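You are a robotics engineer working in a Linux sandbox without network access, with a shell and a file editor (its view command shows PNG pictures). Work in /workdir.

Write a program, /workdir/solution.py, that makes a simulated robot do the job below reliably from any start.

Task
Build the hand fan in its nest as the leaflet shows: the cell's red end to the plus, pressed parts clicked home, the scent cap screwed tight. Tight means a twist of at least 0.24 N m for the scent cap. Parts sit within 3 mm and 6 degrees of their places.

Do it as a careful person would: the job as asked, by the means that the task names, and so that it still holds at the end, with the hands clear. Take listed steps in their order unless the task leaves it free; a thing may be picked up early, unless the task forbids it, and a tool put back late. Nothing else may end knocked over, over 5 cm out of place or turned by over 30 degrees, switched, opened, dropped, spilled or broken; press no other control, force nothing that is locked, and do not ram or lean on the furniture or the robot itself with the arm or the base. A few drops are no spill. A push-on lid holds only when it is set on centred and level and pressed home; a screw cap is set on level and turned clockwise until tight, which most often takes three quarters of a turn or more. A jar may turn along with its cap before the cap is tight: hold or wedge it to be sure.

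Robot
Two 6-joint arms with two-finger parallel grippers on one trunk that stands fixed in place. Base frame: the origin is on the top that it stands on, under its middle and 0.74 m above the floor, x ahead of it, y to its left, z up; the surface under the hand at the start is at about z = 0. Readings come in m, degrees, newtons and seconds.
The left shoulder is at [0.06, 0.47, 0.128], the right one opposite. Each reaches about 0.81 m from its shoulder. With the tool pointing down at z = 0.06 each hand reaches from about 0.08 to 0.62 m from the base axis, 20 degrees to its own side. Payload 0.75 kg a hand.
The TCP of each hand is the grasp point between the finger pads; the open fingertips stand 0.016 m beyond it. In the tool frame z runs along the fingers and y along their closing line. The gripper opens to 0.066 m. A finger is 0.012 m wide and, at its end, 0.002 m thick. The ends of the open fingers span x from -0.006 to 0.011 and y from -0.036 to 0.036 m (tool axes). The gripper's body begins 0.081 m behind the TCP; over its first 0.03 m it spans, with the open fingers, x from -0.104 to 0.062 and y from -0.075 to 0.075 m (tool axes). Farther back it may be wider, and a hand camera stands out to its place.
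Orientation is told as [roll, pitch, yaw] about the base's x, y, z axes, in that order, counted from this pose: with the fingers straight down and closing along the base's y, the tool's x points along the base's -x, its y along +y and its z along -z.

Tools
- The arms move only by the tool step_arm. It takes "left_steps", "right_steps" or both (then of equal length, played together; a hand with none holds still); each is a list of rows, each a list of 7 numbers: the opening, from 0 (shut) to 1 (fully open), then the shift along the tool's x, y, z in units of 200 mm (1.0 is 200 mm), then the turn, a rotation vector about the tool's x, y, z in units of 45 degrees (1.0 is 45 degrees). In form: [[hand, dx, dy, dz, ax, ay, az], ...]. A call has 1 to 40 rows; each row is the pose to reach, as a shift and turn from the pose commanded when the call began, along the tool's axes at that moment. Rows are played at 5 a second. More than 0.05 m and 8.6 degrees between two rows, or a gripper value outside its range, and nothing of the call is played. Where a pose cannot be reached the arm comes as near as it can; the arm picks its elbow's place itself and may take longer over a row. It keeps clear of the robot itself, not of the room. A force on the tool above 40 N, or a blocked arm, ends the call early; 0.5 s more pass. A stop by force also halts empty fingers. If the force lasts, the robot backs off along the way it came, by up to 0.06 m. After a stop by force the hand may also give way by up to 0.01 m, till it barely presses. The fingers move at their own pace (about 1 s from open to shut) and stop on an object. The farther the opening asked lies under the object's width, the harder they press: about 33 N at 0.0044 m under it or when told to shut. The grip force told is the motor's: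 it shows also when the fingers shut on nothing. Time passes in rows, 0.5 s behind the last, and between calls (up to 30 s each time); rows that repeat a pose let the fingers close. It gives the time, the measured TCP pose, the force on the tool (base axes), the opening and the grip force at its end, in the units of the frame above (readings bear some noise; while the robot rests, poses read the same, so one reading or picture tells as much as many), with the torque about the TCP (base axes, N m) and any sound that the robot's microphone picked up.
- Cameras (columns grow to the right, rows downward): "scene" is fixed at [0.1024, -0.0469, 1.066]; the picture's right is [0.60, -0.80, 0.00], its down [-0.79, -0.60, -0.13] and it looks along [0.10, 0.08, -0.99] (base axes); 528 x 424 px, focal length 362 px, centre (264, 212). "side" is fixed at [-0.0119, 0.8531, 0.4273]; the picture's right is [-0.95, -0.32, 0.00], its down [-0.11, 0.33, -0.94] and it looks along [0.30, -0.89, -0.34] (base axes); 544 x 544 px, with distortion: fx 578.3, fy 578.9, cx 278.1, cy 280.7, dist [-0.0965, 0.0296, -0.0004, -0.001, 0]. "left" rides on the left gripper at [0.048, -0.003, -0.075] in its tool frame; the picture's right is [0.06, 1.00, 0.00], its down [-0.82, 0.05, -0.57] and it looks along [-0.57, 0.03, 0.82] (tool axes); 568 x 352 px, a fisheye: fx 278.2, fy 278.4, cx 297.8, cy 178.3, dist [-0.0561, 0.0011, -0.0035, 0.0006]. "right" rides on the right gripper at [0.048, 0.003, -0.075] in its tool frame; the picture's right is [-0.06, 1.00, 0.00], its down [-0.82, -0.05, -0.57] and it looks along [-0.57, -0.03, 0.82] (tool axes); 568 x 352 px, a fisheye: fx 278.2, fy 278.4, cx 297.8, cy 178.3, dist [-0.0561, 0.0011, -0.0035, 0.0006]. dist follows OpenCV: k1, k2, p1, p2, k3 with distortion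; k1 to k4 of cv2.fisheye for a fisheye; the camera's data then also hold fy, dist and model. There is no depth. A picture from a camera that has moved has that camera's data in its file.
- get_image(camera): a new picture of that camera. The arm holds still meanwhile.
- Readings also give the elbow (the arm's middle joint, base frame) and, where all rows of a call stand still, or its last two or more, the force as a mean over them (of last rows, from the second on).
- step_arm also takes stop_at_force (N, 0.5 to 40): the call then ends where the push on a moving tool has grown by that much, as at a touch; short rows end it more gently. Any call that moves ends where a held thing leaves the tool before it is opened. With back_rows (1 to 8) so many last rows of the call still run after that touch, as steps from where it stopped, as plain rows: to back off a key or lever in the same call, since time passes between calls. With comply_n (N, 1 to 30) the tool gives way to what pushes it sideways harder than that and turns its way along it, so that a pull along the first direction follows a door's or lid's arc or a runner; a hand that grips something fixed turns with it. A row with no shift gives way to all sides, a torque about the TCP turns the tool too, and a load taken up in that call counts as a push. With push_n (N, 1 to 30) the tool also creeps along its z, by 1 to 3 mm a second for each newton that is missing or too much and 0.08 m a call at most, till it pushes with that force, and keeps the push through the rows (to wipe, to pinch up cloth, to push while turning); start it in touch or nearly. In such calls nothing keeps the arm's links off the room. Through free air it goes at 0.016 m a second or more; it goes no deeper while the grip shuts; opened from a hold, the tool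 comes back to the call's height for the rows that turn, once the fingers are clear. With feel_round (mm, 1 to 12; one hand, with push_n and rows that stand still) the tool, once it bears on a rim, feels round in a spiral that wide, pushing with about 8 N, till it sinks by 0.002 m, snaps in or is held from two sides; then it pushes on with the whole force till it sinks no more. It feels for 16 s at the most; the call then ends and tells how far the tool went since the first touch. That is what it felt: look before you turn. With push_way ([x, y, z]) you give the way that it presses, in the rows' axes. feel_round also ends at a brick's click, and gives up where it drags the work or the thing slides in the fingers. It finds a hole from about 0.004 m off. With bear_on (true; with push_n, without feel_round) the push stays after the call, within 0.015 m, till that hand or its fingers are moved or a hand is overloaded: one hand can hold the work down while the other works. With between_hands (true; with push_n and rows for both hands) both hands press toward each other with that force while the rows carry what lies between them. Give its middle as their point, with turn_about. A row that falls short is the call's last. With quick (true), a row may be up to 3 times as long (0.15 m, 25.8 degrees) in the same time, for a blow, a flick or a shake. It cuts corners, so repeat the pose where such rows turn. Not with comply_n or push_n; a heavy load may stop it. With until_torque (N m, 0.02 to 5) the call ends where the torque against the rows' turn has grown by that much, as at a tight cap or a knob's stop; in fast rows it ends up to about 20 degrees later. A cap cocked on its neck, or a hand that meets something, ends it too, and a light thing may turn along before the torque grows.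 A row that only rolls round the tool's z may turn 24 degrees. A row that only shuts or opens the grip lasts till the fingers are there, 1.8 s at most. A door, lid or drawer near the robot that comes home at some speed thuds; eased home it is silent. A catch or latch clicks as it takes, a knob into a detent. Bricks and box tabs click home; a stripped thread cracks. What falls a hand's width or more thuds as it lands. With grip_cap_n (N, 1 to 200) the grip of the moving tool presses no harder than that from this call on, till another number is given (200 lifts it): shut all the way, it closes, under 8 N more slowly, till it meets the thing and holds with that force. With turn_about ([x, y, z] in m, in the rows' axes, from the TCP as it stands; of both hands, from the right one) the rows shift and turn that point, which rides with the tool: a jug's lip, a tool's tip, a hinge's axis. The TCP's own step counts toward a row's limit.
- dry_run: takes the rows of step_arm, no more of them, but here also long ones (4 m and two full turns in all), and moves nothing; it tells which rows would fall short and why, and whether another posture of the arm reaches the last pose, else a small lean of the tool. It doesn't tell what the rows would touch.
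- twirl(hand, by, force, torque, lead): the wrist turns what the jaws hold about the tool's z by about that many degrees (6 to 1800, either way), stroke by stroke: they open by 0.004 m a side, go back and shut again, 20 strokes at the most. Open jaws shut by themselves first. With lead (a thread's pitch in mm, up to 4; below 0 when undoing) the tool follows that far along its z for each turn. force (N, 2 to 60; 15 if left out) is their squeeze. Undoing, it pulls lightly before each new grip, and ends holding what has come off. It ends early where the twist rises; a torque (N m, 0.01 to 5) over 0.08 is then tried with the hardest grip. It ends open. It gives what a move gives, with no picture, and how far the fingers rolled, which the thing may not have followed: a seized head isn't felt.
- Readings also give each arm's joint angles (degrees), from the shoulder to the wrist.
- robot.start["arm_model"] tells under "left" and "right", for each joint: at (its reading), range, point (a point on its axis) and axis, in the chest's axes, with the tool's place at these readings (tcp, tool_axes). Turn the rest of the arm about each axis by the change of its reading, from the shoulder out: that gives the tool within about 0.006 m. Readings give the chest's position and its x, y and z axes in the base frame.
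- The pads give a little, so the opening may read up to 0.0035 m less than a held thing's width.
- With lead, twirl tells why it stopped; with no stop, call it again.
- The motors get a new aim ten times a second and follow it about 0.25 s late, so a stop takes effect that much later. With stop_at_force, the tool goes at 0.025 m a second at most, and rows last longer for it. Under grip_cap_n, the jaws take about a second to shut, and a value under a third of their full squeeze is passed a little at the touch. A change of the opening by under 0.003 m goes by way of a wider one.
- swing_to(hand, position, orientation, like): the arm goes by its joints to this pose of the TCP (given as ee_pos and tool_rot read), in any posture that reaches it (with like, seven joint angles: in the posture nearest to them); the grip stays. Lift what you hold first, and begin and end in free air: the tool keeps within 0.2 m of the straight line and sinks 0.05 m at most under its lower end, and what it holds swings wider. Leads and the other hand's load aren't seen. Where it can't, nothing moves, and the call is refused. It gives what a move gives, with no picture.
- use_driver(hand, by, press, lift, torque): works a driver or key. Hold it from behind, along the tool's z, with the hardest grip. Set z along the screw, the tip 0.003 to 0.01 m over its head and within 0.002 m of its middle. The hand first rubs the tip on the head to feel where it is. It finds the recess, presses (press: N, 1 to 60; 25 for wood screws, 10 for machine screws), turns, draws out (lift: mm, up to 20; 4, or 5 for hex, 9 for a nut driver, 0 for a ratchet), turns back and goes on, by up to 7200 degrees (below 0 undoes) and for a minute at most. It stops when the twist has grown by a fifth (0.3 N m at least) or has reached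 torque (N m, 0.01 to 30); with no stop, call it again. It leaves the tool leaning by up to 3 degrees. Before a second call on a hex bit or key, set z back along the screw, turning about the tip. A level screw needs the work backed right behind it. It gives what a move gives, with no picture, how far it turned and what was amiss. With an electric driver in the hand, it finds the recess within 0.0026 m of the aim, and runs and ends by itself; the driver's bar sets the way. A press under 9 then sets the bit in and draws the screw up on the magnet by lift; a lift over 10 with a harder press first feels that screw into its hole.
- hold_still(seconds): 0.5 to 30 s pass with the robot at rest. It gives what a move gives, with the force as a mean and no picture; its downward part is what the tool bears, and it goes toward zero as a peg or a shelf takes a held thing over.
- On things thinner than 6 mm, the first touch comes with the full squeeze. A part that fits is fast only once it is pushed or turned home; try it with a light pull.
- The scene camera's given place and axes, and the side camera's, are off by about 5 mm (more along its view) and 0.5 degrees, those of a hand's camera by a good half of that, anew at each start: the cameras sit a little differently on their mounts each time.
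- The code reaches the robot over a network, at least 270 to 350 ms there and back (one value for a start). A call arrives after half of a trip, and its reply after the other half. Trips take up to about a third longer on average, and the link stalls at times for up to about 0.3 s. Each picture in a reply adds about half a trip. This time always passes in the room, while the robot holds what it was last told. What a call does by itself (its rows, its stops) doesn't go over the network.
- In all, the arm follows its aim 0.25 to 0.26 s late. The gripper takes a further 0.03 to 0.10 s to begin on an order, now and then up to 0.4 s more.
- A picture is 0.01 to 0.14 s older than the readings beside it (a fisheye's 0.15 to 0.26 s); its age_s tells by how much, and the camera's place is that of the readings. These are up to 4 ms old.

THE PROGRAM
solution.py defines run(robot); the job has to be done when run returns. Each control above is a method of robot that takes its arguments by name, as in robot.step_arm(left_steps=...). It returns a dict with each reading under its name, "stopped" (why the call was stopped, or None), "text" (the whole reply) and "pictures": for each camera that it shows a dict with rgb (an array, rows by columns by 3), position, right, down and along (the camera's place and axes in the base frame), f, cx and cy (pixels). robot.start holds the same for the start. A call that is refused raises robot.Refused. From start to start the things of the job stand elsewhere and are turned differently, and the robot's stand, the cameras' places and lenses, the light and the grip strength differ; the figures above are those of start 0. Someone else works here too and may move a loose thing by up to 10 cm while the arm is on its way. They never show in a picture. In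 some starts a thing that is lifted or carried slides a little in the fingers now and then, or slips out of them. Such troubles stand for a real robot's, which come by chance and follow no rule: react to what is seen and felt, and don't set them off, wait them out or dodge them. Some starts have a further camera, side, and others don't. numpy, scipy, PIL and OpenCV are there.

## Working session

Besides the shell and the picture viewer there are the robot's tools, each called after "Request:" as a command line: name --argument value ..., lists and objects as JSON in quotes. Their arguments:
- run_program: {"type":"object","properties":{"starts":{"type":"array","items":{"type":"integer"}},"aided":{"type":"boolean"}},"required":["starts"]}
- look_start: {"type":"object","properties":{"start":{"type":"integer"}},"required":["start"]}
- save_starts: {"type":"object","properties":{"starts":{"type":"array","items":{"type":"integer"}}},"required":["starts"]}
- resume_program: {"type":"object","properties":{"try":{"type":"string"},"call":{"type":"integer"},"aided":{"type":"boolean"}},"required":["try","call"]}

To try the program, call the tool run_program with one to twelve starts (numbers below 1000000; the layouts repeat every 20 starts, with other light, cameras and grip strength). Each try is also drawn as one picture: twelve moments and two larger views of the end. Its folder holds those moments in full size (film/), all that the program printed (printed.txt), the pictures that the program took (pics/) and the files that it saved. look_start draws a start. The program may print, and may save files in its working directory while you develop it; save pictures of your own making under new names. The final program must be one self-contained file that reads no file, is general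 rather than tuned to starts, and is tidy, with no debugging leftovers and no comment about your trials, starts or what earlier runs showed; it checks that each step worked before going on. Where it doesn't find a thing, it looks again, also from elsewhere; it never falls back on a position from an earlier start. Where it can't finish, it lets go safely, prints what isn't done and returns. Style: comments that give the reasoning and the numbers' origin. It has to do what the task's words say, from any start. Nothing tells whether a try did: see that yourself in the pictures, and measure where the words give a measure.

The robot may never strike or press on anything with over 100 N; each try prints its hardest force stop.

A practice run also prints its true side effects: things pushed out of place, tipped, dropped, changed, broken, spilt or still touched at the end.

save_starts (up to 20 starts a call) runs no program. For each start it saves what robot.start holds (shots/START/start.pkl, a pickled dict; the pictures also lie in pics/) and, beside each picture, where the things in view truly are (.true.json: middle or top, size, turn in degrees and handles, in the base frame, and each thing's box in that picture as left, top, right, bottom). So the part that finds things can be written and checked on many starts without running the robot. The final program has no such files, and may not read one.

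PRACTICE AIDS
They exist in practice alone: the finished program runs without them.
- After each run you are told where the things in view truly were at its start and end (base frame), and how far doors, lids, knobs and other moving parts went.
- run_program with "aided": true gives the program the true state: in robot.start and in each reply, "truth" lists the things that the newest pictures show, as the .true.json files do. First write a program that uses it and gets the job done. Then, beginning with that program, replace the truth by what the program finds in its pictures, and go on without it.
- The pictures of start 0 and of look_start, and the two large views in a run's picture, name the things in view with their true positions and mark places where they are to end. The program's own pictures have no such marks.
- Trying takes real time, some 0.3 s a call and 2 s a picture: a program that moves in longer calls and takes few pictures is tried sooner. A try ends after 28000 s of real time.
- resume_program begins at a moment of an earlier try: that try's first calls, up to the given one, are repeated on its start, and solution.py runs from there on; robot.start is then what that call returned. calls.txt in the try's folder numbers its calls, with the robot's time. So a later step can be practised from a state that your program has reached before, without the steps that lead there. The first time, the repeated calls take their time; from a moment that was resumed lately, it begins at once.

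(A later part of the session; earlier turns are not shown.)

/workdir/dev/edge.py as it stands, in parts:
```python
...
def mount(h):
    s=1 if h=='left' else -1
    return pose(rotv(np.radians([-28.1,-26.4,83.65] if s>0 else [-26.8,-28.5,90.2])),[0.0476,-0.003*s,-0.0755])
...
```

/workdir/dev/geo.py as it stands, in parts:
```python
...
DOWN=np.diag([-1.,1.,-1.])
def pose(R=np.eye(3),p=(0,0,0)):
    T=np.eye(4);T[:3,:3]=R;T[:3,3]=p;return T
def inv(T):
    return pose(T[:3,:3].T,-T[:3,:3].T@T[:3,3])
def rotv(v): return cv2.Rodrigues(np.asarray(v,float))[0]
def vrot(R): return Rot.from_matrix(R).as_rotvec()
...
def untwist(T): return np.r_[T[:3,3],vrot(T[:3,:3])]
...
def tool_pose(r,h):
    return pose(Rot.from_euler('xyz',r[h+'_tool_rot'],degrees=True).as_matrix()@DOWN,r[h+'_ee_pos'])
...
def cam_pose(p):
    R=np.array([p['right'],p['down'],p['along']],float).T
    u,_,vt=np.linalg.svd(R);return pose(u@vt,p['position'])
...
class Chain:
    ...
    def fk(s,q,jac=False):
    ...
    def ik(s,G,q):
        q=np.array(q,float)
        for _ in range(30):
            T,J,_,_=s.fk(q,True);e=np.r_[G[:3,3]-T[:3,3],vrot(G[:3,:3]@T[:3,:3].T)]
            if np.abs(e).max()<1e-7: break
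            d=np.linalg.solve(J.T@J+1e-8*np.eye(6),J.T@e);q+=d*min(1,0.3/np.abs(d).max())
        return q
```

```bash
cd /workdir; cat > tmp/kin2.py <<'E'
import sys;sys.path.insert(0,'dev')
from edge import *
np.set_printoptions(suppress=True,linewidth=160)
for run,st in (('004_start0',0),('005_start9',9)):
  log=pickle.load(open(f'runs/{run}/log.pkl','rb'))
  s=pickle.load(open(f'shots/{st}/start.pkl','rb'))
  for h in ('right','left'):
    ch=Chain(s['arm_model'][h],np.array([0,0,0.128]));D=[];Tq=[];G=[]
    for i,l in enumerate(log):
        if l['hand']!=h or l['cmd'][0] is None: continue
        T=tool_pose(l['read'],h);q=ch.ik(T,np.radians(np.array(l['read'][h+'_joint angles'])[ch.J]));_,J,ax,pt=ch.fk(q,True)
        if q[2]<0.4: continue
        Gc=pose(Rot.from_euler('xyz',l['cmd'][1],degrees=True).as_matrix()@DOWN,l['cmd'][0]);qc=ch.ik(Gc,q)
        D.append(qc-q);Tq.append(J.T@np.r_[l['read'][h+'_force'],l['read'][h+'_torque']])
        G.append([np.cross(pt[4]-pt[j],[0,0,-1])@ax[j] for j in range(6)]+[np.cross(T[:3,3]-pt[4],[0,0,-1])@ax[j] for j in range(6)])
    D,Tq,G=map(np.array,(D,Tq,G))
    for j in range(6):
        A=np.c_[D[:,j],np.ones(len(D)),G[:,j]];x=np.linalg.lstsq(A,Tq[:,j],rcond=None)[0]
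        print(run,h,j,x.round(2),'res',(Tq[:,j]-A@x).std().round(3),'tau',np.percentile(Tq[:,j],[5,25,75,95]).round(2),'d',np.degrees(np.percentile(D[:,j],[5,25,75,95])).round(2))
E
python3 tmp/kin2.py
```

```text
004_start0 right 0 [-82.64   0.11   0.  ] res 0.378 tau [-0.37 -0.24  0.18  0.93] d [-0.29 -0.18  0.19  0.33]
004_start0 right 1 [-106.76   -2.12    1.61] res 1.476 tau [-0.96  0.1   0.63  0.98] d [-1.56 -1.18 -0.52 -0.31]
004_start0 right 2 [-276.56   -4.5     9.24] res 0.575 tau [-2.76 -1.93  2.45  3.17] d [-1.03 -0.84 -0.16  0.15]
004_start0 right 3 [ -20.21    0.03 3938.06] res 0.198 tau [-0.28 -0.09  0.09  0.17] d [-0.27 -0.02  0.17  0.3 ]
004_start0 right 4 [115.25   0.58   0.  ] res 1.386 tau [-1.59 -1.09  1.68  2.28] d [-0.41 -0.16  0.16  0.24]
004_start0 right 5 [  -17.87    -0.   -1052.4 ] res 0.074 tau [-0.13 -0.09  0.08  0.13] d [-0.44 -0.23  0.25  0.64]
004_start0 left 0 [-35.32   0.08   0.  ] res 0.293 tau [-0.34 -0.15  0.25  0.67] d [-0.28 -0.18  0.19  0.28]
004_start0 left 1 [ 4.72 -0.79  2.92] res 0.485 tau [-0.38  0.08  0.71  1.45] d [-1.83 -1.29 -0.51 -0.4 ]
004_start0 left 2 [-277.4    -5.67   13.37] res 0.872 tau [-2.64 -1.74  2.28  3.24] d [-1.03 -0.78 -0.19 -0.  ]
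004_start0 left 3 [  -36.67     0.24 10713.5 ] res 0.19 tau [-0.35 -0.12  0.16  0.31] d [-0.18 -0.04  0.14  0.23]
004_start0 left 4 [127.04   0.47   0.  ] res 1.368 tau [-1.52 -1.1   1.67  2.53] d [-0.37 -0.19  0.16  0.26]
004_start0 left 5 [ -12.71    0.03 -416.  ] res 0.05 tau [-0.13 -0.09  0.12  0.14] d [-0.52 -0.33  0.39  0.58]
005_start9 right 0 [-27.81   0.04   0.  ] res 0.328 tau [-0.52 -0.18  0.36  0.61] d [-0.38 -0.25  0.27  0.34]
005_start9 right 1 [ 1.83 -2.79  7.51] res 0.458 tau [-0.21 -0.03  0.81  1.39] d [-1.85 -1.59 -0.32 -0.26]
005_start9 right 2 [-208.78  -10.33   29.36] res 1.058 tau [-2.54 -2.14  2.59  2.97] d [-1.41 -0.9  -0.09  0.06]
005_start9 right 3 [  14.74   -0.   -582.97] res 0.107 tau [-0.1  -0.04  0.07  0.26] d [-0.23 -0.11  0.15  0.24]
005_start9 right 4 [235.32   0.17   0.  ] res 1.214 tau [-1.81 -1.46  1.73  2.31] d [-0.35 -0.2   0.11  0.43]
005_start9 right 5 [ -12.9     0.   -862.98] res 0.037 tau [-0.11 -0.06  0.07  0.12] d [-0.49 -0.36  0.27  0.36]
005_start9 left 0 [-29.39  -0.24   0.  ] res 0.571 tau [-1.1  -0.58 -0.05  0.71] d [-0.32 -0.18  0.31  0.41]
005_start9 left 1 [77.61  0.13  4.24] res 0.365 tau [-0.85 -0.39  1.57  2.06] d [-2.06 -1.96 -0.65 -0.51]
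005_start9 left 2 [-372.08  -25.75   74.77] res 1.111 tau [-3.47 -3.21  3.44  3.75] d [-1.14 -0.95 -0.12  0.01]
005_start9 left 3 [  5.08  -0.02 949.4 ] res 0.117 tau [-0.18 -0.1   0.11  0.15] d [-0.4  -0.13  0.21  0.38]
005_start9 left 4 [113.47  -0.25   0.  ] res 2.602 tau [-2.84 -2.37  2.8   3.27] d [-0.25 -0.19  0.13  0.24]
005_start9 left 5 [  -9.54    0.01 1578.32] res 0.04 tau [-0.11 -0.07  0.08  0.1 ] d [-0.48 -0.3   0.35  0.57]
```

```bash
cd /workdir; cat > dev/arm0.py <<'E'
class Arm:
    def __init__(s,robot,h):
        s.robot=robot;s.h=h;s.ch=Chain(robot.start['arm_model'][h],np.array([0,0,0.128]));s.grip=1.;s.read(robot.start)
    def read(s,r):
        s.r=r;s.T=tool_pose(r,s.h);s.q=s.ch.ik(s.T,np.radians(np.array(r[s.h+'_joint angles'])[s.ch.J]));s.F=np.array(r[s.h+'_force']);s.w=r[s.h+'_width']
    def swing(s,p,o):
        s.read(s.robot.swing_to(hand=s.h,position=[float(x) for x in p],orientation=[float(x) for x in o]))
        s.cmd=pose(Rot.from_euler('xyz',o,degrees=True).as_matrix()@DOWN,p);s.qc=s.ch.ik(s.cmd,s.q)
    def play(s,Q,**kw):
        rows=[]
        for q in Q:
            e=untwist(inv(s.cmd)@s.ch.fk(q));rows.append([s.grip]+(e[:3]/0.2).tolist()+(e[3:]/(np.pi/4)).tolist())
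        r=s.robot.step_arm(**{s.h+'_steps':rows},**kw);s.read(r);s.qc=np.array(Q[-1]);s.cmd=s.ch.fk(s.qc)
        if r['stopped']: print('STOP',r['stopped'])
        return r
E
cat > dev/exp.py <<'E'
def run(robot):
    np.set_printoptions(suppress=True,linewidth=160)
    a=Arm(robot,'right');log=[]
    robot.swing_to(hand='left',position=[0.2,0.3,0.25],orientation=[0,0,0])
    def rec(tag): log.append((tag,a.qc.copy(),a.q.copy(),a.F.copy(),np.array(a.r['right_torque']),a.r['time'],np.array(a.r['right_joint angles'])))
    for p,o in (([0.3,-0.06,0.09],[0,0,0]),([0.2,-0.27,0.07],[0,0,40])):
        a.swing(p,o);q0=a.qc.copy()
        seq=[0,2,1.75,1.5,1.25,1,.75,.5,.25,0,-.25,-.5,-1,-.75,-.5,-.25,0,.25,.5,.75,1,1.25,1.35,1.45]
        for d in seq:
            a.play([q0+np.radians(d)*np.array([1,-1,1,1,1,1])]);rec('tri')
        for t in (1,2,5):
            a.read(robot.hold_still(seconds=t));rec('hold')
    a.grip=0
    a.swing([0.2,-0.27,0.04],[0,0,40]);a.play([a.qc]*5)
    for z in np.arange(0.035,-0.03,-0.004):
        G=a.cmd.copy();G[2,3]=z
        r=a.play([a.ch.ik(G,a.qc)]*2);rec('press')
        if r['stopped']: print(r['text']);break
    G=a.cmd.copy();G[2,3]+=0.045;a.play([a.ch.ik(G,a.qc)]*2)
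    a.swing([0.2,-0.27,0.1],[0,0,40])
    pickle.dump(log,open('log.pkl','wb'))
E
cat dev/geo.py dev/arm0.py dev/exp.py > solution.py
```

```text
(no output)
```

Request:
run_program --starts '[9]' --aided true

```text
start 9: the program ran to its end; ended at 92 s after 69 calls; force stops 1, the hardest at 49 N; side effects: none; picture: runs/006_start9/film.png
truly, at the start (base frame, m): front shell middle [0.147, 0.288, 0.017], turned -159.0 degrees; power key middle [0.172, 0.159, 0.006], turned 163.0 degrees; speed board middle [0.425, 0.206, 0.014], turned 32.0 degrees; scent pad middle [0.128, -0.226, 0.005], turned 64.0 degrees; motor middle [0.331, 0.216, 0.014], turned -30.0 degrees; five-blade impeller middle [0.189, 0.045, 0.008], turned -148.0 degrees; short cell middle [0.24, -0.129, 0.009], turned 74.0 degrees; handle cover middle [0.33, -0.175, 0.01], turned -93.0 degrees; speed wheel middle [0.132, -0.057, 0.006], turned 111.0 degrees; back grille middle [0.312, -0.291, 0.015], turned 87.0 degrees; scent cap middle [0.169, -0.358, 0.007], turned -110.0 degrees; hand fan leaflet middle [0.489, -0.06, 0.133], turned -90.0 degrees; short cell rest middle [0.22, -0.175, 0.004], turned 0.0 degrees; three-blade propeller middle [0.284, -0.469, 0.01], turned -70.0 degrees
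truly, at the end (base frame, m): front shell middle [0.147, 0.288, 0.017], turned -159.0 degrees; power key middle [0.172, 0.159, 0.006], turned 163.0 degrees; speed board middle [0.425, 0.206, 0.014], turned 32.0 degrees; scent pad middle [0.128, -0.226, 0.005], turned 64.0 degrees; motor middle [0.331, 0.216, 0.014], turned -30.0 degrees; five-blade impeller middle [0.189, 0.045, 0.008], turned -148.0 degrees; short cell middle [0.24, -0.129, 0.009], turned 74.0 degrees; handle cover middle [0.33, -0.175, 0.01], turned -93.0 degrees; speed wheel middle [0.132, -0.057, 0.006], turned 111.0 degrees; back grille middle [0.312, -0.291, 0.015], turned 87.0 degrees; scent cap middle [0.169, -0.358, 0.007], turned -110.0 degrees; short cell rest middle [0.22, -0.175, 0.004], turned 0.0 degrees; three-blade propeller middle [0.284, -0.469, 0.01], turned -70.0 degrees; speed knob middle [0.18, -0.5, 0.007], turned -90.0 degrees; battery lid middle [0.175, -0.585, 0.009], turned -88.0 degrees; hand fan leaflet middle [0.489, -0.06, 0.133], turned -90.0 degrees
STOP stopped in row 2 (right hand): the force on the tool passed its limit at 49 N (the readings are from after the stop); the commanded pose is now the measured one
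time: 89.5
left_ee_pos: [0.1995, 0.3011, 0.2461]
left_tool_rot: [0.8, 0.7, -0.1]
left_force: [-0.3, -0.2, -1.2]
left_torque: [0.0, -0.02, -0.03]
left_width: 0.0661
left_grasp_force: 0.1
left_joint angles: [50.4, -25.7, 0.0, 111.5, 0.0, 95.2, 50.3]
left_elbow: [0.01, 0.5273, 0.4226]
right_ee_pos: [0.1989, -0.2692, 0.0166]
right_tool_rot: [0.1, 0.0, 40.3]
right_force: [-0.8, -0.7, 0.3]
right_torque: [0.12, 0.0, -0.1]
right_width: 0.0136
right_grasp_force: 0.0
right_joint angles: [55.2, -4.6, 0.0, 140.5, 0.2, 44.1, 14.6]
right_elbow: [0.0808, -0.4403, 0.4319]
right joints allow a turn about the tool's z of: [160.0, -190.0]
chest position: [0.0, 0.0002, 0.1281]
chest axes: [[1.0, 0.0, 0.0], [0.0, 1.0, 0.0], [0.0, 0.0, 1.0]]
stops so far: 1, the hardest at 49 N
stopped in row 2 (right hand): the force on the tool passed its limit at 49 N (the readings are from after the stop); the commanded pose is now the measured one
```

```bash
cd /workdir; cat > tmp/v.py <<'E'
import sys;sys.path.insert(0,'dev')
from edge import *
np.set_printoptions(suppress=True,linewidth=180)
log=pickle.load(open('runs/006_start9/log.pkl','rb'))
s=pickle.load(open('shots/9/start.pkl','rb'));ch=Chain(s['arm_model']['right'],np.array([0,0,0.128]))
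for i,(tag,qc,q,F,M,t,ja) in enumerate(log):
    if i in(0,27): q0=qc
    if tag=='press': print(tag,(ch.fk(qc)[:3,3]*1000).round(1),(ch.fk(q)[:3,3]*1000).round(1),np.degrees(qc-q).round(2),F,M)
    else: print(tag,np.degrees(qc-q0)[0].round(2),np.degrees(q-q0).round(2),np.degrees(qc-q).round(2),F)
E
python3 tmp/v.py
```

```text
tri 0.0 [-0.25  0.42  0.21  0.15 -0.08 -0.39] [ 0.25 -0.42 -0.21 -0.15  0.08  0.39] [1.8 1.1 3. ]
tri 2.0 [ 1.87 -0.19  2.16  1.56  1.56  1.78] [ 0.13 -1.81 -0.16  0.44  0.44  0.22] [5.6 9.2 0.2]
tri 1.75 [ 1.88 -0.24  2.16  1.6   1.76  1.78] [-0.13 -1.51 -0.41  0.15 -0.01 -0.03] [ 2.2  2.5 -2.3]
tri 1.5 [ 1.88 -0.25  2.11  1.47  1.62  1.82] [-0.38 -1.25 -0.61  0.03 -0.12 -0.32] [ 0.   0.4 -0.9]
tri 1.25 [ 1.54 -0.19  2.05  1.32  1.45  1.53] [-0.29 -1.06 -0.8  -0.07 -0.2  -0.28] [-3.2 -3.5 -2. ]
tri 1.0 [ 1.34 -0.19  1.78  1.19  1.1   1.28] [-0.34 -0.81 -0.78 -0.19 -0.1  -0.28] [-1.9 -3.4 -1. ]
tri 0.75 [ 1.1  -0.24  1.74  0.86  0.9   1.03] [-0.35 -0.51 -0.99 -0.11 -0.15 -0.28] [-5.3 -6.8 -1.2]
tri 0.5 [ 0.92 -0.07  1.4   0.5   0.67  0.86] [-0.42 -0.43 -0.9  -0.   -0.17 -0.36] [-4.  -6.6 -0.2]
tri 0.25 [0.45 0.47 0.73 0.44 0.89 0.51] [-0.2  -0.72 -0.48 -0.19 -0.64 -0.26] [-5.1 -8.  -0.7]
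tri 0.0 [0.33 0.7  0.53 0.07 0.66 0.5 ] [-0.33 -0.7  -0.53 -0.07 -0.66 -0.5 ] [-4.8 -8.  -0.8]
tri -0.25 [-0.02  0.76  0.5   0.11 -0.05  0.14] [-0.23 -0.51 -0.75 -0.36 -0.2  -0.39] [-4.8 -6.5  0.2]
tri -0.5 [-0.17  0.84  0.42 -0.3  -0.39 -0.39] [-0.33 -0.34 -0.92 -0.2  -0.11 -0.11] [-5.2 -5.9 -0.2]
tri -1.0 [-0.83  1.49 -0.2  -0.61 -0.71 -1.06] [-0.17 -0.49 -0.8  -0.39 -0.29  0.06] [-5.4 -8.2 -0.4]
tri -0.75 [-0.88  1.45 -0.18 -0.6  -0.92 -1.11] [ 0.13 -0.7  -0.57 -0.15  0.17  0.36] [0.7 0.9 1.5]
tri -0.5 [-0.79  1.49 -0.18 -0.6  -0.38 -0.92] [ 0.29 -0.99 -0.32  0.1  -0.12  0.42] [ 0.5 -0.5 -0.3]
tri -0.25 [-0.59  1.47 -0.12 -0.47 -0.22 -0.76] [ 0.34 -1.22 -0.13  0.22 -0.03  0.51] [4.7 3.8 0.3]
tri 0.0 [-0.36  1.46 -0.14 -0.2   0.19 -0.11] [ 0.36 -1.46  0.14  0.2  -0.19  0.11] [4.2 6.9 0. ]
tri 0.25 [ 0.06  1.4   0.41 -0.22  0.15  0.21] [ 0.19 -1.65 -0.16  0.47  0.1   0.04] [6.  9.1 0.3]
tri 0.5 [0.24 1.31 0.55 0.24 0.35 0.35] [ 0.26 -1.81 -0.05  0.26  0.15  0.15] [ 5.9  8.  -1.4]
tri 0.75 [0.48 0.96 1.   0.52 0.4  0.61] [ 0.27 -1.71 -0.25  0.23  0.35  0.14] [ 5.8  9.  -1.2]
tri 1.0 [0.61 0.62 1.42 0.89 0.52 0.63] [ 0.39 -1.62 -0.42  0.11  0.48  0.37] [ 6.   8.8 -0.9]
tri 1.25 [0.95 0.54 1.46 1.04 1.53 1.01] [ 0.3  -1.79 -0.21  0.21 -0.28  0.24] [ 2.3  2.8 -1.9]
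tri 1.35 [1.01 0.51 1.49 1.1  1.45 1.06] [ 0.34 -1.86 -0.14  0.25 -0.1   0.29] [ 4.3  7.1 -0.6]
tri 1.45 [1.21 0.48 1.5  1.11 1.46 1.25] [ 0.24 -1.93 -0.05  0.34 -0.01  0.2 ] [ 5.4  7.5 -1.3]
hold 1.45 [1.23 0.45 1.52 1.1  1.47 1.18] [ 0.22 -1.9  -0.07  0.35 -0.02  0.27] [ 4.9  7.3 -1.9]
hold 1.45 [1.26 0.39 1.57 1.11 1.49 1.2 ] [ 0.19 -1.84 -0.12  0.34 -0.04  0.25] [ 4.1  6.3 -1.2]
hold 1.45 [1.38 0.27 1.64 1.02 1.48 1.34] [ 0.07 -1.72 -0.19  0.43 -0.03  0.11] [ 3.5  5.4 -1.7]
tri 0.0 [0.14 0.82 0.05 0.17 0.02 0.15] [-0.14 -0.82 -0.05 -0.17 -0.02 -0.15] [ 2.5  5.6 -0.7]
tri 2.0 [ 1.63 -1.3   2.18  1.93  1.65  1.71] [ 0.37 -0.7  -0.18  0.07  0.35  0.29] [ 3.9  3.9 -0.8]
tri 1.75 [ 1.72 -1.31  2.22  1.74  1.78  1.79] [ 0.03 -0.44 -0.47  0.01 -0.03 -0.04] [ 1.2 -0.3 -0.9]
tri 1.5 [ 1.76 -1.13  2.15  1.65  1.8   1.67] [-0.26 -0.37 -0.65 -0.15 -0.3  -0.17] [-4.4 -4.5 -1.4]
tri 1.25 [ 1.62 -1.07  2.12  1.4   1.09  1.46] [-0.37 -0.18 -0.87 -0.15  0.16 -0.21] [-1.6 -1.3 -1.2]
tri 1.0 [ 1.39 -1.01  1.93  0.99  1.14  1.45] [-0.39  0.01 -0.93  0.01 -0.14 -0.45] [-4.3 -4.2 -2. ]
tri 0.75 [ 0.97 -0.44  1.53  1.03  1.16  1.01] [-0.22 -0.31 -0.78 -0.28 -0.41 -0.26] [-4.6 -3.5  0.1]
tri 0.5 [ 0.8  -0.4   1.51  0.72  0.59  1.01] [-0.3  -0.1  -1.01 -0.22 -0.09 -0.51] [-3.2 -3.4 -0.3]
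tri 0.25 [0.64 0.26 0.99 0.46 0.51 0.38] [-0.39 -0.51 -0.74 -0.21 -0.26 -0.13] [-3.9 -3.  -0.4]
tri 0.0 [ 0.34  0.22  0.97  0.23 -0.1   0.11] [-0.34 -0.22 -0.97 -0.23  0.1  -0.11] [-2.6 -0.6 -1.4]
tri -0.25 [-0.01  0.32  0.8   0.19 -0.13 -0.22] [-0.24 -0.07 -1.05 -0.44 -0.12 -0.03] [-3.8 -3.9 -0.3]
tri -0.5 [-0.12  0.6   0.36 -0.52 -0.23 -0.23] [-0.38 -0.1  -0.86  0.02 -0.27 -0.27] [-3.4 -4.3 -0.3]
tri -1.0 [-0.79  0.88  0.08 -0.7  -0.81 -0.79] [-0.21  0.12 -1.08 -0.3  -0.19 -0.21] [-4.3 -3.2 -0.9]
tri -0.75 [-0.75  0.91  0.07 -0.79 -0.72 -0.71] [-0.   -0.16 -0.82  0.04 -0.03 -0.04] [-3.6 -3.3 -1.1]
tri -0.5 [-0.62  0.85  0.06 -0.76 -0.55 -0.5 ] [ 0.12 -0.35 -0.56  0.26  0.05 -0.  ] [2.6 0.8 0. ]
tri -0.25 [-0.59  0.73  0.11 -0.38 -0.45 -0.48] [ 0.34 -0.48 -0.36  0.13  0.2   0.23] [ 3.8  2.8 -1. ]
tri 0.0 [-0.27  0.73  0.12 -0.16  0.22 -0.09] [ 0.27 -0.73 -0.12  0.16 -0.22  0.09] [ 2.1  2.4 -0.6]
tri 0.25 [ 0.08  0.5   0.3  -0.18  0.18  0.08] [ 0.17 -0.75 -0.05  0.43  0.07  0.17] [ 4.9  3.9 -1.4]
tri 0.5 [0.19 0.33 0.36 0.25 0.81 0.45] [ 0.31 -0.83  0.14  0.25 -0.31  0.05] [ 4.3  4.6 -0.9]
tri 0.75 [ 0.71 -0.15  0.92  0.38  0.7   0.9 ] [ 0.04 -0.6  -0.17  0.37  0.05 -0.15] [4.2 3.9 0.4]
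tri 1.0 [ 0.68 -0.15  1.    0.86  0.92  0.91] [ 0.32 -0.85  0.    0.14  0.08  0.09] [ 2.9  3.4 -0.4]
tri 1.25 [ 1.02 -0.43  1.41  0.9   0.88  1.03] [ 0.23 -0.82 -0.16  0.35  0.37  0.22] [ 5.5  3.8 -0.8]
tri 1.35 [ 1.06 -0.59  1.47  1.22  1.53  1.11] [ 0.29 -0.76 -0.12  0.13 -0.18  0.24] [ 2.   0.7 -1.6]
tri 1.45 [ 1.13 -0.62  1.5   1.22  1.53  1.07] [ 0.32 -0.83 -0.05  0.23 -0.08  0.38] [ 3.6  2.5 -2.1]
hold 1.45 [ 1.14 -0.58  1.46  1.25  1.62  1.07] [ 0.31 -0.87 -0.01  0.2  -0.17  0.38] [ 2.9  3.1 -1.9]
hold 1.45 [ 1.33 -0.66  1.54  1.23  1.53  1.27] [ 0.12 -0.79 -0.09  0.22 -0.08  0.18] [3.7 3.3 0.7]
hold 1.45 [ 1.4  -0.72  1.64  1.23  1.49  1.25] [ 0.05 -0.73 -0.19  0.22 -0.04  0.2 ] [2.9 1.4 0.2]
press [ 200. -270.   35.] [ 199.  -270.2   34.5] [ 0.06 -0.1  -0.02 -0.36 -0.12  0.49] [-0.3  1.2  3. ] [-0.07  0.01 -0.03]
press [ 200. -270.   31.] [ 199.  -270.2   30.4] [ 0.08 -0.17  0.03 -0.4  -0.2   0.54] [-0.2  1.4  2.9] [-0.09  0.03  0.02]
press [ 200. -270.   27.] [ 199.  -270.1   26.9] [ 0.04 -0.05  0.03 -0.37 -0.22  0.49] [0.3 0.9 4.3] [-0.06  0.01 -0.02]
press [ 200. -270.   23.] [ 199.2 -270.3   22.5] [ 0.03 -0.12  0.   -0.24 -0.15  0.4 ] [0.5 0.8 3.7] [-0.04  0.12 -0.02]
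press [ 200. -270.   19.] [ 200.2 -270.4   18.4] [ 0.03 -0.14 -0.    0.1   0.02  0.26] [-0.3  1.5  3.8] [-0.08  0.09  0.01]
press [ 200. -270.   15.] [ 200.1 -270.3   16.3] [ 0.    0.19  0.14  0.1  -0.45  0.23] [ 0.1 -0.6 15.2] [-0.14  0.18  0.03]
press [ 200. -270.   11.] [ 200.  -270.3   16.3] [ 0.06  0.92  0.38 -0.04 -1.4   0.39] [-2.1 -4.3 28.7] [-0.37  0.32  0.02]
press [ 200. -270.    7.] [ 198.9 -269.2   16.6] [-0.24  1.72  0.64 -0.14 -2.33  0.16] [-0.8 -0.7  0.3] [ 0.12  0.   -0.1 ]
```

```bash
cd /workdir; cat > tmp/v.py <<'E'
import sys;sys.path.insert(0,'dev')
from edge import *
np.set_printoptions(suppress=True,linewidth=180)
log=pickle.load(open('runs/006_start9/log.pkl','rb'))
s=pickle.load(open('shots/9/start.pkl','rb'));ch=Chain(s['arm_model']['right'],np.array([0,0,0.128]))
for i,(tag,qc,q,F,M,t,ja) in enumerate(log[:27]):
    if i in(0,27): q0=qc
    qa=np.radians(ja[ch.J])
    print(tag,np.degrees(qc-q0)[0].round(2),np.degrees(qa-q0).round(2),np.degrees(qc-qa).round(2),((ch.fk(qa)-ch.fk(q))[:3,3]*1000).round(1))
log=pickle.load(open('runs/005_start9/log.pkl','rb'));MT,p=pickle.load(open('tmp/nest9.pkl','rb'))
for h in ('right','left'):
  for src in ('tool','cam','joints'):
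    ch=Chain(s['arm_model'][h],np.array([0,0,0.128]));A=[];B=[]
    for i,l in enumerate(log):
        if l['name']!='nest' or l['hand']!=h or i in(41,46,49): continue
        T=tool_pose(l['read'],h);e=p[f'v{i}'];Tt=pose(rotv(e[3:])@T[:3,:3],T[:3,3]+e[:3]);qa=np.radians(np.array(l['read'][h+'_joint angles'])[ch.J])
        if src=='cam': T=cam_pose(l['pic'])@inv(mount(h))
        if src=='joints': T=ch.fk(qa)
        e=np.r_[Tt[:3,3]-T[:3,3],vrot(Tt[:3,:3]@T[:3,:3].T)]
        _,J,ax,pt=ch.fk(qa,True)
        X=np.zeros((6,3));X[:3,:3]=np.eye(3)
        A.append(np.c_[J,X]);B.append(e)
    A=np.array(A);B=np.array(B);W=np.array([1/.0005]*3+[1/.003]*3)
    x=np.linalg.lstsq(np.vstack([(A*W[:,None]).reshape(-1,9),np.diag(np.r_[[1/.05]*6,[1/.003]*3])]),np.r_[(B*W).ravel(),np.zeros(9)],rcond=None)[0];r=B-A@x
    print(h,src,np.degrees(x[:6]).round(2),(x[6:]*1000).round(1),(r[:,:3].std(0)*1000).round(2),np.degrees(r[:,3:].std(0)).round(2))
E
python3 tmp/v.py
```

```text
tri 0.0 [-0.25  0.41  0.26  0.16 -0.19 -0.4 ] [ 0.25 -0.41 -0.26 -0.16  0.19  0.4 ] [ 0.1  0.1 -0.2]
tri 2.0 [ 1.85 -0.09  2.06  1.56  1.61  1.7 ] [ 0.15 -1.91 -0.06  0.44  0.39  0.3 ] [ 0.3  0.2 -0.3]
tri 1.75 [ 1.85 -0.19  2.16  1.56  1.81  1.8 ] [-0.1  -1.56 -0.41  0.19 -0.06 -0.05] [ 0.2 -0.4 -0.5]
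tri 1.5 [ 1.85 -0.19  2.16  1.46  1.61  1.8 ] [-0.35 -1.31 -0.66  0.04 -0.11 -0.3 ] [ 0.2 -0.4 -0.7]
tri 1.25 [ 1.55 -0.19  2.06  1.36  1.41  1.5 ] [-0.3  -1.06 -0.81 -0.11 -0.16 -0.25] [-0.2  0.2 -0.1]
tri 1.0 [ 1.35 -0.19  1.86  1.26  1.01  1.2 ] [-0.35 -0.81 -0.86 -0.26 -0.01 -0.2 ] [-0.4  0.1 -0.4]
tri 0.75 [ 1.15 -0.19  1.76  0.76  0.91  1.1 ] [-0.4  -0.56 -1.01 -0.01 -0.16 -0.35] [-0.2 -0.1 -0.5]
tri 0.5 [ 0.95 -0.09  1.36  0.46  0.71  0.9 ] [-0.45 -0.41 -0.86  0.04 -0.21 -0.4 ] [-0.1  0.1  0.3]
tri 0.25 [0.45 0.41 0.76 0.46 0.81 0.5 ] [-0.2  -0.66 -0.51 -0.21 -0.56 -0.25] [-0.   0.2  0.3]
tri 0.0 [0.35 0.61 0.66 0.06 0.61 0.5 ] [-0.35 -0.61 -0.66 -0.06 -0.61 -0.5 ] [-0.3 -0.3  0. ]
tri -0.25 [-0.05  0.71  0.56  0.06 -0.09  0.1 ] [-0.2  -0.46 -0.81 -0.31 -0.16 -0.35] [ 0.3 -0.3  0.1]
tri -0.5 [-0.15  0.81  0.46 -0.24 -0.49 -0.5 ] [-0.35 -0.31 -0.96 -0.26 -0.01 -0.  ] [-0.2  0.4  0.1]
tri -1.0 [-0.85  1.41 -0.14 -0.64 -0.69 -1.  ] [-0.15 -0.41 -0.86 -0.36 -0.31 -0.  ] [ 0.  -0.4  0.4]
tri -0.75 [-0.85  1.51 -0.14 -0.64 -0.89 -1.  ] [ 0.1  -0.76 -0.61 -0.11  0.14  0.25] [-0.3 -0.3 -0.7]
tri -0.5 [-0.75  1.51 -0.14 -0.64 -0.39 -0.9 ] [ 0.25 -1.01 -0.36  0.14 -0.11  0.4 ] [-0.3 -0.  -0.4]
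tri -0.25 [-0.55  1.51 -0.14 -0.44 -0.19 -0.8 ] [ 0.3  -1.26 -0.11  0.19 -0.06  0.55] [-0.4  0.2 -0.3]
tri 0.0 [-0.35  1.41 -0.14 -0.24  0.21 -0.2 ] [ 0.35 -1.41  0.14  0.24 -0.21  0.2 ] [ 0.  -0.   0.4]
tri 0.25 [ 0.05  1.41  0.36 -0.24  0.21  0.2 ] [ 0.2  -1.66 -0.11  0.49  0.04  0.05] [ 0.1 -0.   0.2]
tri 0.5 [0.25 1.31 0.56 0.26 0.31 0.4 ] [ 0.25 -1.81 -0.06  0.24  0.19  0.1 ] [-0.1  0.1 -0.1]
tri 0.75 [0.45 1.01 1.06 0.56 0.41 0.5 ] [ 0.3  -1.76 -0.31  0.19  0.34  0.25] [-0.1 -0.4 -0.7]
tri 1.0 [0.65 0.61 1.46 0.86 0.51 0.7 ] [ 0.35 -1.61 -0.46  0.14  0.49  0.3 ] [-0.3 -0.  -0.2]
tri 1.25 [0.95 0.51 1.46 1.06 1.51 0.9 ] [ 0.3  -1.76 -0.21  0.19 -0.26  0.35] [-0.   0.1  0.2]
tri 1.35 [1.05 0.51 1.46 1.06 1.41 1.  ] [ 0.3  -1.86 -0.11  0.29 -0.06  0.35] [-0.   0.3  0.1]
tri 1.45 [1.25 0.51 1.46 1.06 1.41 1.2 ] [ 0.2  -1.96 -0.01  0.39  0.04  0.25] [ 0.   0.4 -0.1]
hold 1.45 [1.25 0.41 1.56 1.06 1.41 1.2 ] [ 0.2  -1.86 -0.11  0.39  0.04  0.25] [0.  0.  0.1]
hold 1.45 [1.25 0.41 1.56 1.06 1.41 1.3 ] [ 0.2  -1.86 -0.11  0.39  0.04  0.15] [ 0.3  0.1 -0.2]
hold 1.45 [1.35 0.31 1.66 1.06 1.51 1.3 ] [ 0.1  -1.76 -0.21  0.39 -0.06  0.15] [-0.  -0.3 -0.4]
right tool [-0.22  0.42 -0.45  0.6  -0.2   1.44] [ 1.9 -1.3  0.3] [0.69 0.37 0.45] [0.15 0.21 0.09]
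right cam [-0.3   0.44 -0.46  0.49 -0.15  1.4 ] [ 1.2 -1.2  0.8] [0.69 0.42 0.5 ] [0.15 0.21 0.09]
right joints [-0.29  0.39 -0.45  0.6  -0.17  1.38] [ 1.5 -0.9  0.1] [0.73 0.37 0.54] [0.16 0.21 0.1 ]
left tool [-0.99 -0.32  0.62  3.13  0.42 -0.48] [7.8 3.  2.4] [0.3  0.25 0.41] [0.11 0.21 0.11]
left cam [-1.03 -0.24  0.58  3.04  0.31 -0.54] [6.5 2.2 2.4] [0.24 0.34 0.44] [0.12 0.19 0.1 ]
left joints [-0.92 -0.45  0.75  3.1   0.42 -0.42] [8.5 2.7 1.9] [0.36 0.34 0.46] [0.13 0.22 0.1 ]
```

```bash
cd /workdir; ls; ls dev tmp runs; cat dev/geo.py
```

```text
dev
pics
runs
shots
solution.py
start0
tmp
dev:
arm0.py
edge.py
exp.py
geo.py

runs:
002_start0
003_start0
004_start0
005_start9
006_start9

tmp:
a.png
b.png
c.png
fing.py
kin.py
kin2.py
m.py
mont.py
nest.py
nest9.pkl
sc0.png
sc10.png
v.py
import numpy as np, cv2, json, pickle
from scipy.spatial.transform import Rotation as Rot
DOWN=np.diag([-1.,1.,-1.])
def pose(R=np.eye(3),p=(0,0,0)):
    T=np.eye(4);T[:3,:3]=R;T[:3,3]=p;return T
def inv(T):
    return pose(T[:3,:3].T,-T[:3,:3].T@T[:3,3])
def rotv(v): return cv2.Rodrigues(np.asarray(v,float))[0]
def vrot(R): return Rot.from_matrix(R).as_rotvec()
def twist(x): return pose(rotv(x[3:6]),x[:3])
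def untwist(T): return np.r_[T[:3,3],vrot(T[:3,:3])]
def apply(T,P): return np.asarray(P)@T[:3,:3].T+T[:3,3]
def flat(x,y,yaw,z=0): return pose(rotv([0,0,yaw]),[x,y,z])
def tool_pose(r,h):
    return pose(Rot.from_euler('xyz',r[h+'_tool_rot'],degrees=True).as_matrix()@DOWN,r[h+'_ee_pos'])
class Lens:
    def __init__(s,p):
        s.f=np.array([p['f'],p.get('fy',p['f'])]);s.c=np.array([p['cx'],p['cy']])
        s.fish=p.get('model')=='fisheye'
        s.k=np.array(p.get('dist',np.zeros(5)),float)
    def project(s,P):
        P=np.asarray(P,float);x,y,z=P[...,0],P[...,1],P[...,2];k=s.k
        if s.fish:
            r=np.hypot(x,y)+1e-12;t=np.arctan2(r,z);t2=t*t
            g=t*(1+t2*(k[0]+t2*(k[1]+t2*(k[2]+t2*k[3]))))/r
            return np.stack([x*g,y*g],-1)*s.f+s.c
        z=np.maximum(z,1e-3);x=x/z;y=y/z;r2=np.minimum(x*x+y*y,1.5)
        g=1+r2*(k[0]+r2*(k[1]+r2*k[4]))
        return np.stack([x*g+2*k[2]*x*y+k[3]*(r2+2*x*x),y*g+k[2]*(r2+2*y*y)+2*k[3]*x*y],-1)*s.f+s.c
    def ray(s,uv):
        d=(np.asarray(uv,float)-s.c)/s.f;k=s.k
        if s.fish:
            td=np.linalg.norm(d,axis=-1)+1e-12;t=td.copy()
            for _ in range(8):
                t2=t*t;t=td/(1+t2*(k[0]+t2*(k[1]+t2*(k[2]+t2*k[3]))))
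            return np.concatenate([d*(np.sin(t)/td)[...,None],np.cos(t)[...,None]],-1)
        x=d.copy();one=np.ones(d.shape[:-1]+(1,))
        for _ in range(8): x=x+d-(s.project(np.concatenate([x,one],-1))-s.c)/s.f
        v=np.concatenate([x,one],-1);return v/np.linalg.norm(v,axis=-1,keepdims=True)
def cam_pose(p):
    R=np.array([p['right'],p['down'],p['along']],float).T
    u,_,vt=np.linalg.svd(R);return pose(u@vt,p['position'])
def ortho(rgb,lens,T,x0,x1,y0,y1,z,res):
    # up = +x, left = +y
    X,Y=np.meshgrid(np.arange(x1,x0,-res),np.arange(y1,y0,-res),indexing='ij')
    uv=lens.project(apply(inv(T),np.stack([X,Y,X*0+z],-1))).astype(np.float32)
    return cv2.remap(np.ascontiguousarray(rgb),uv[...,0],uv[...,1],cv2.INTER_CUBIC)
def hit(lens,T,uv,z):
    d=lens.ray(uv)@T[:3,:3].T
    return T[:3,3]+d*((z-T[2,3])/d[...,2])[...,None]
def truth(i):
    T={}
    for c in ['scene','left','right','side']:
        for t in json.load(open(f'/workdir/shots/{i}/pics/000_{c}.true.json'))['things']: T[t['name']]=t
    return T
class Chain:
    J=[0,1,3,4,5,6]
    def __init__(s,m,chest):
        s.q0=np.radians(np.array(m['at'])[s.J]);s.lim=np.radians(np.array(m['range'])[s.J])
        s.pt=np.array(m['point'])[s.J]+chest;s.ax=np.array(m['axis'])[s.J];s.ax/=np.linalg.norm(s.ax,axis=1,keepdims=True)
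        u,_,vt=np.linalg.svd(np.array(m['tool_axes']).T);s.T0=pose(u@vt,np.array(m['tcp'])+chest)
    def fk(s,q,jac=False):
        T=np.eye(4);ax=[];pt=[]
        for a,p,d in zip(s.ax,s.pt,q-s.q0):
            ax.append(T[:3,:3]@a);pt.append(apply(T,p))
            R=rotv(a*d);T=T@pose(R,p-R@p)
        T=T@s.T0
        if not jac: return T
        ax=np.array(ax);pt=np.array(pt)
        return T,np.vstack([np.cross(ax,T[:3,3]-pt).T,ax.T]),ax,pt
    def ik(s,G,q):
        q=np.array(q,float)
        for _ in range(30):
            T,J,_,_=s.fk(q,True);e=np.r_[G[:3,3]-T[:3,3],vrot(G[:3,:3]@T[:3,:3].T)]
            if np.abs(e).max()<1e-7: break
            d=np.linalg.solve(J.T@J+1e-8*np.eye(6),J.T@e);q+=d*min(1,0.3/np.abs(d).max())
        return q
```

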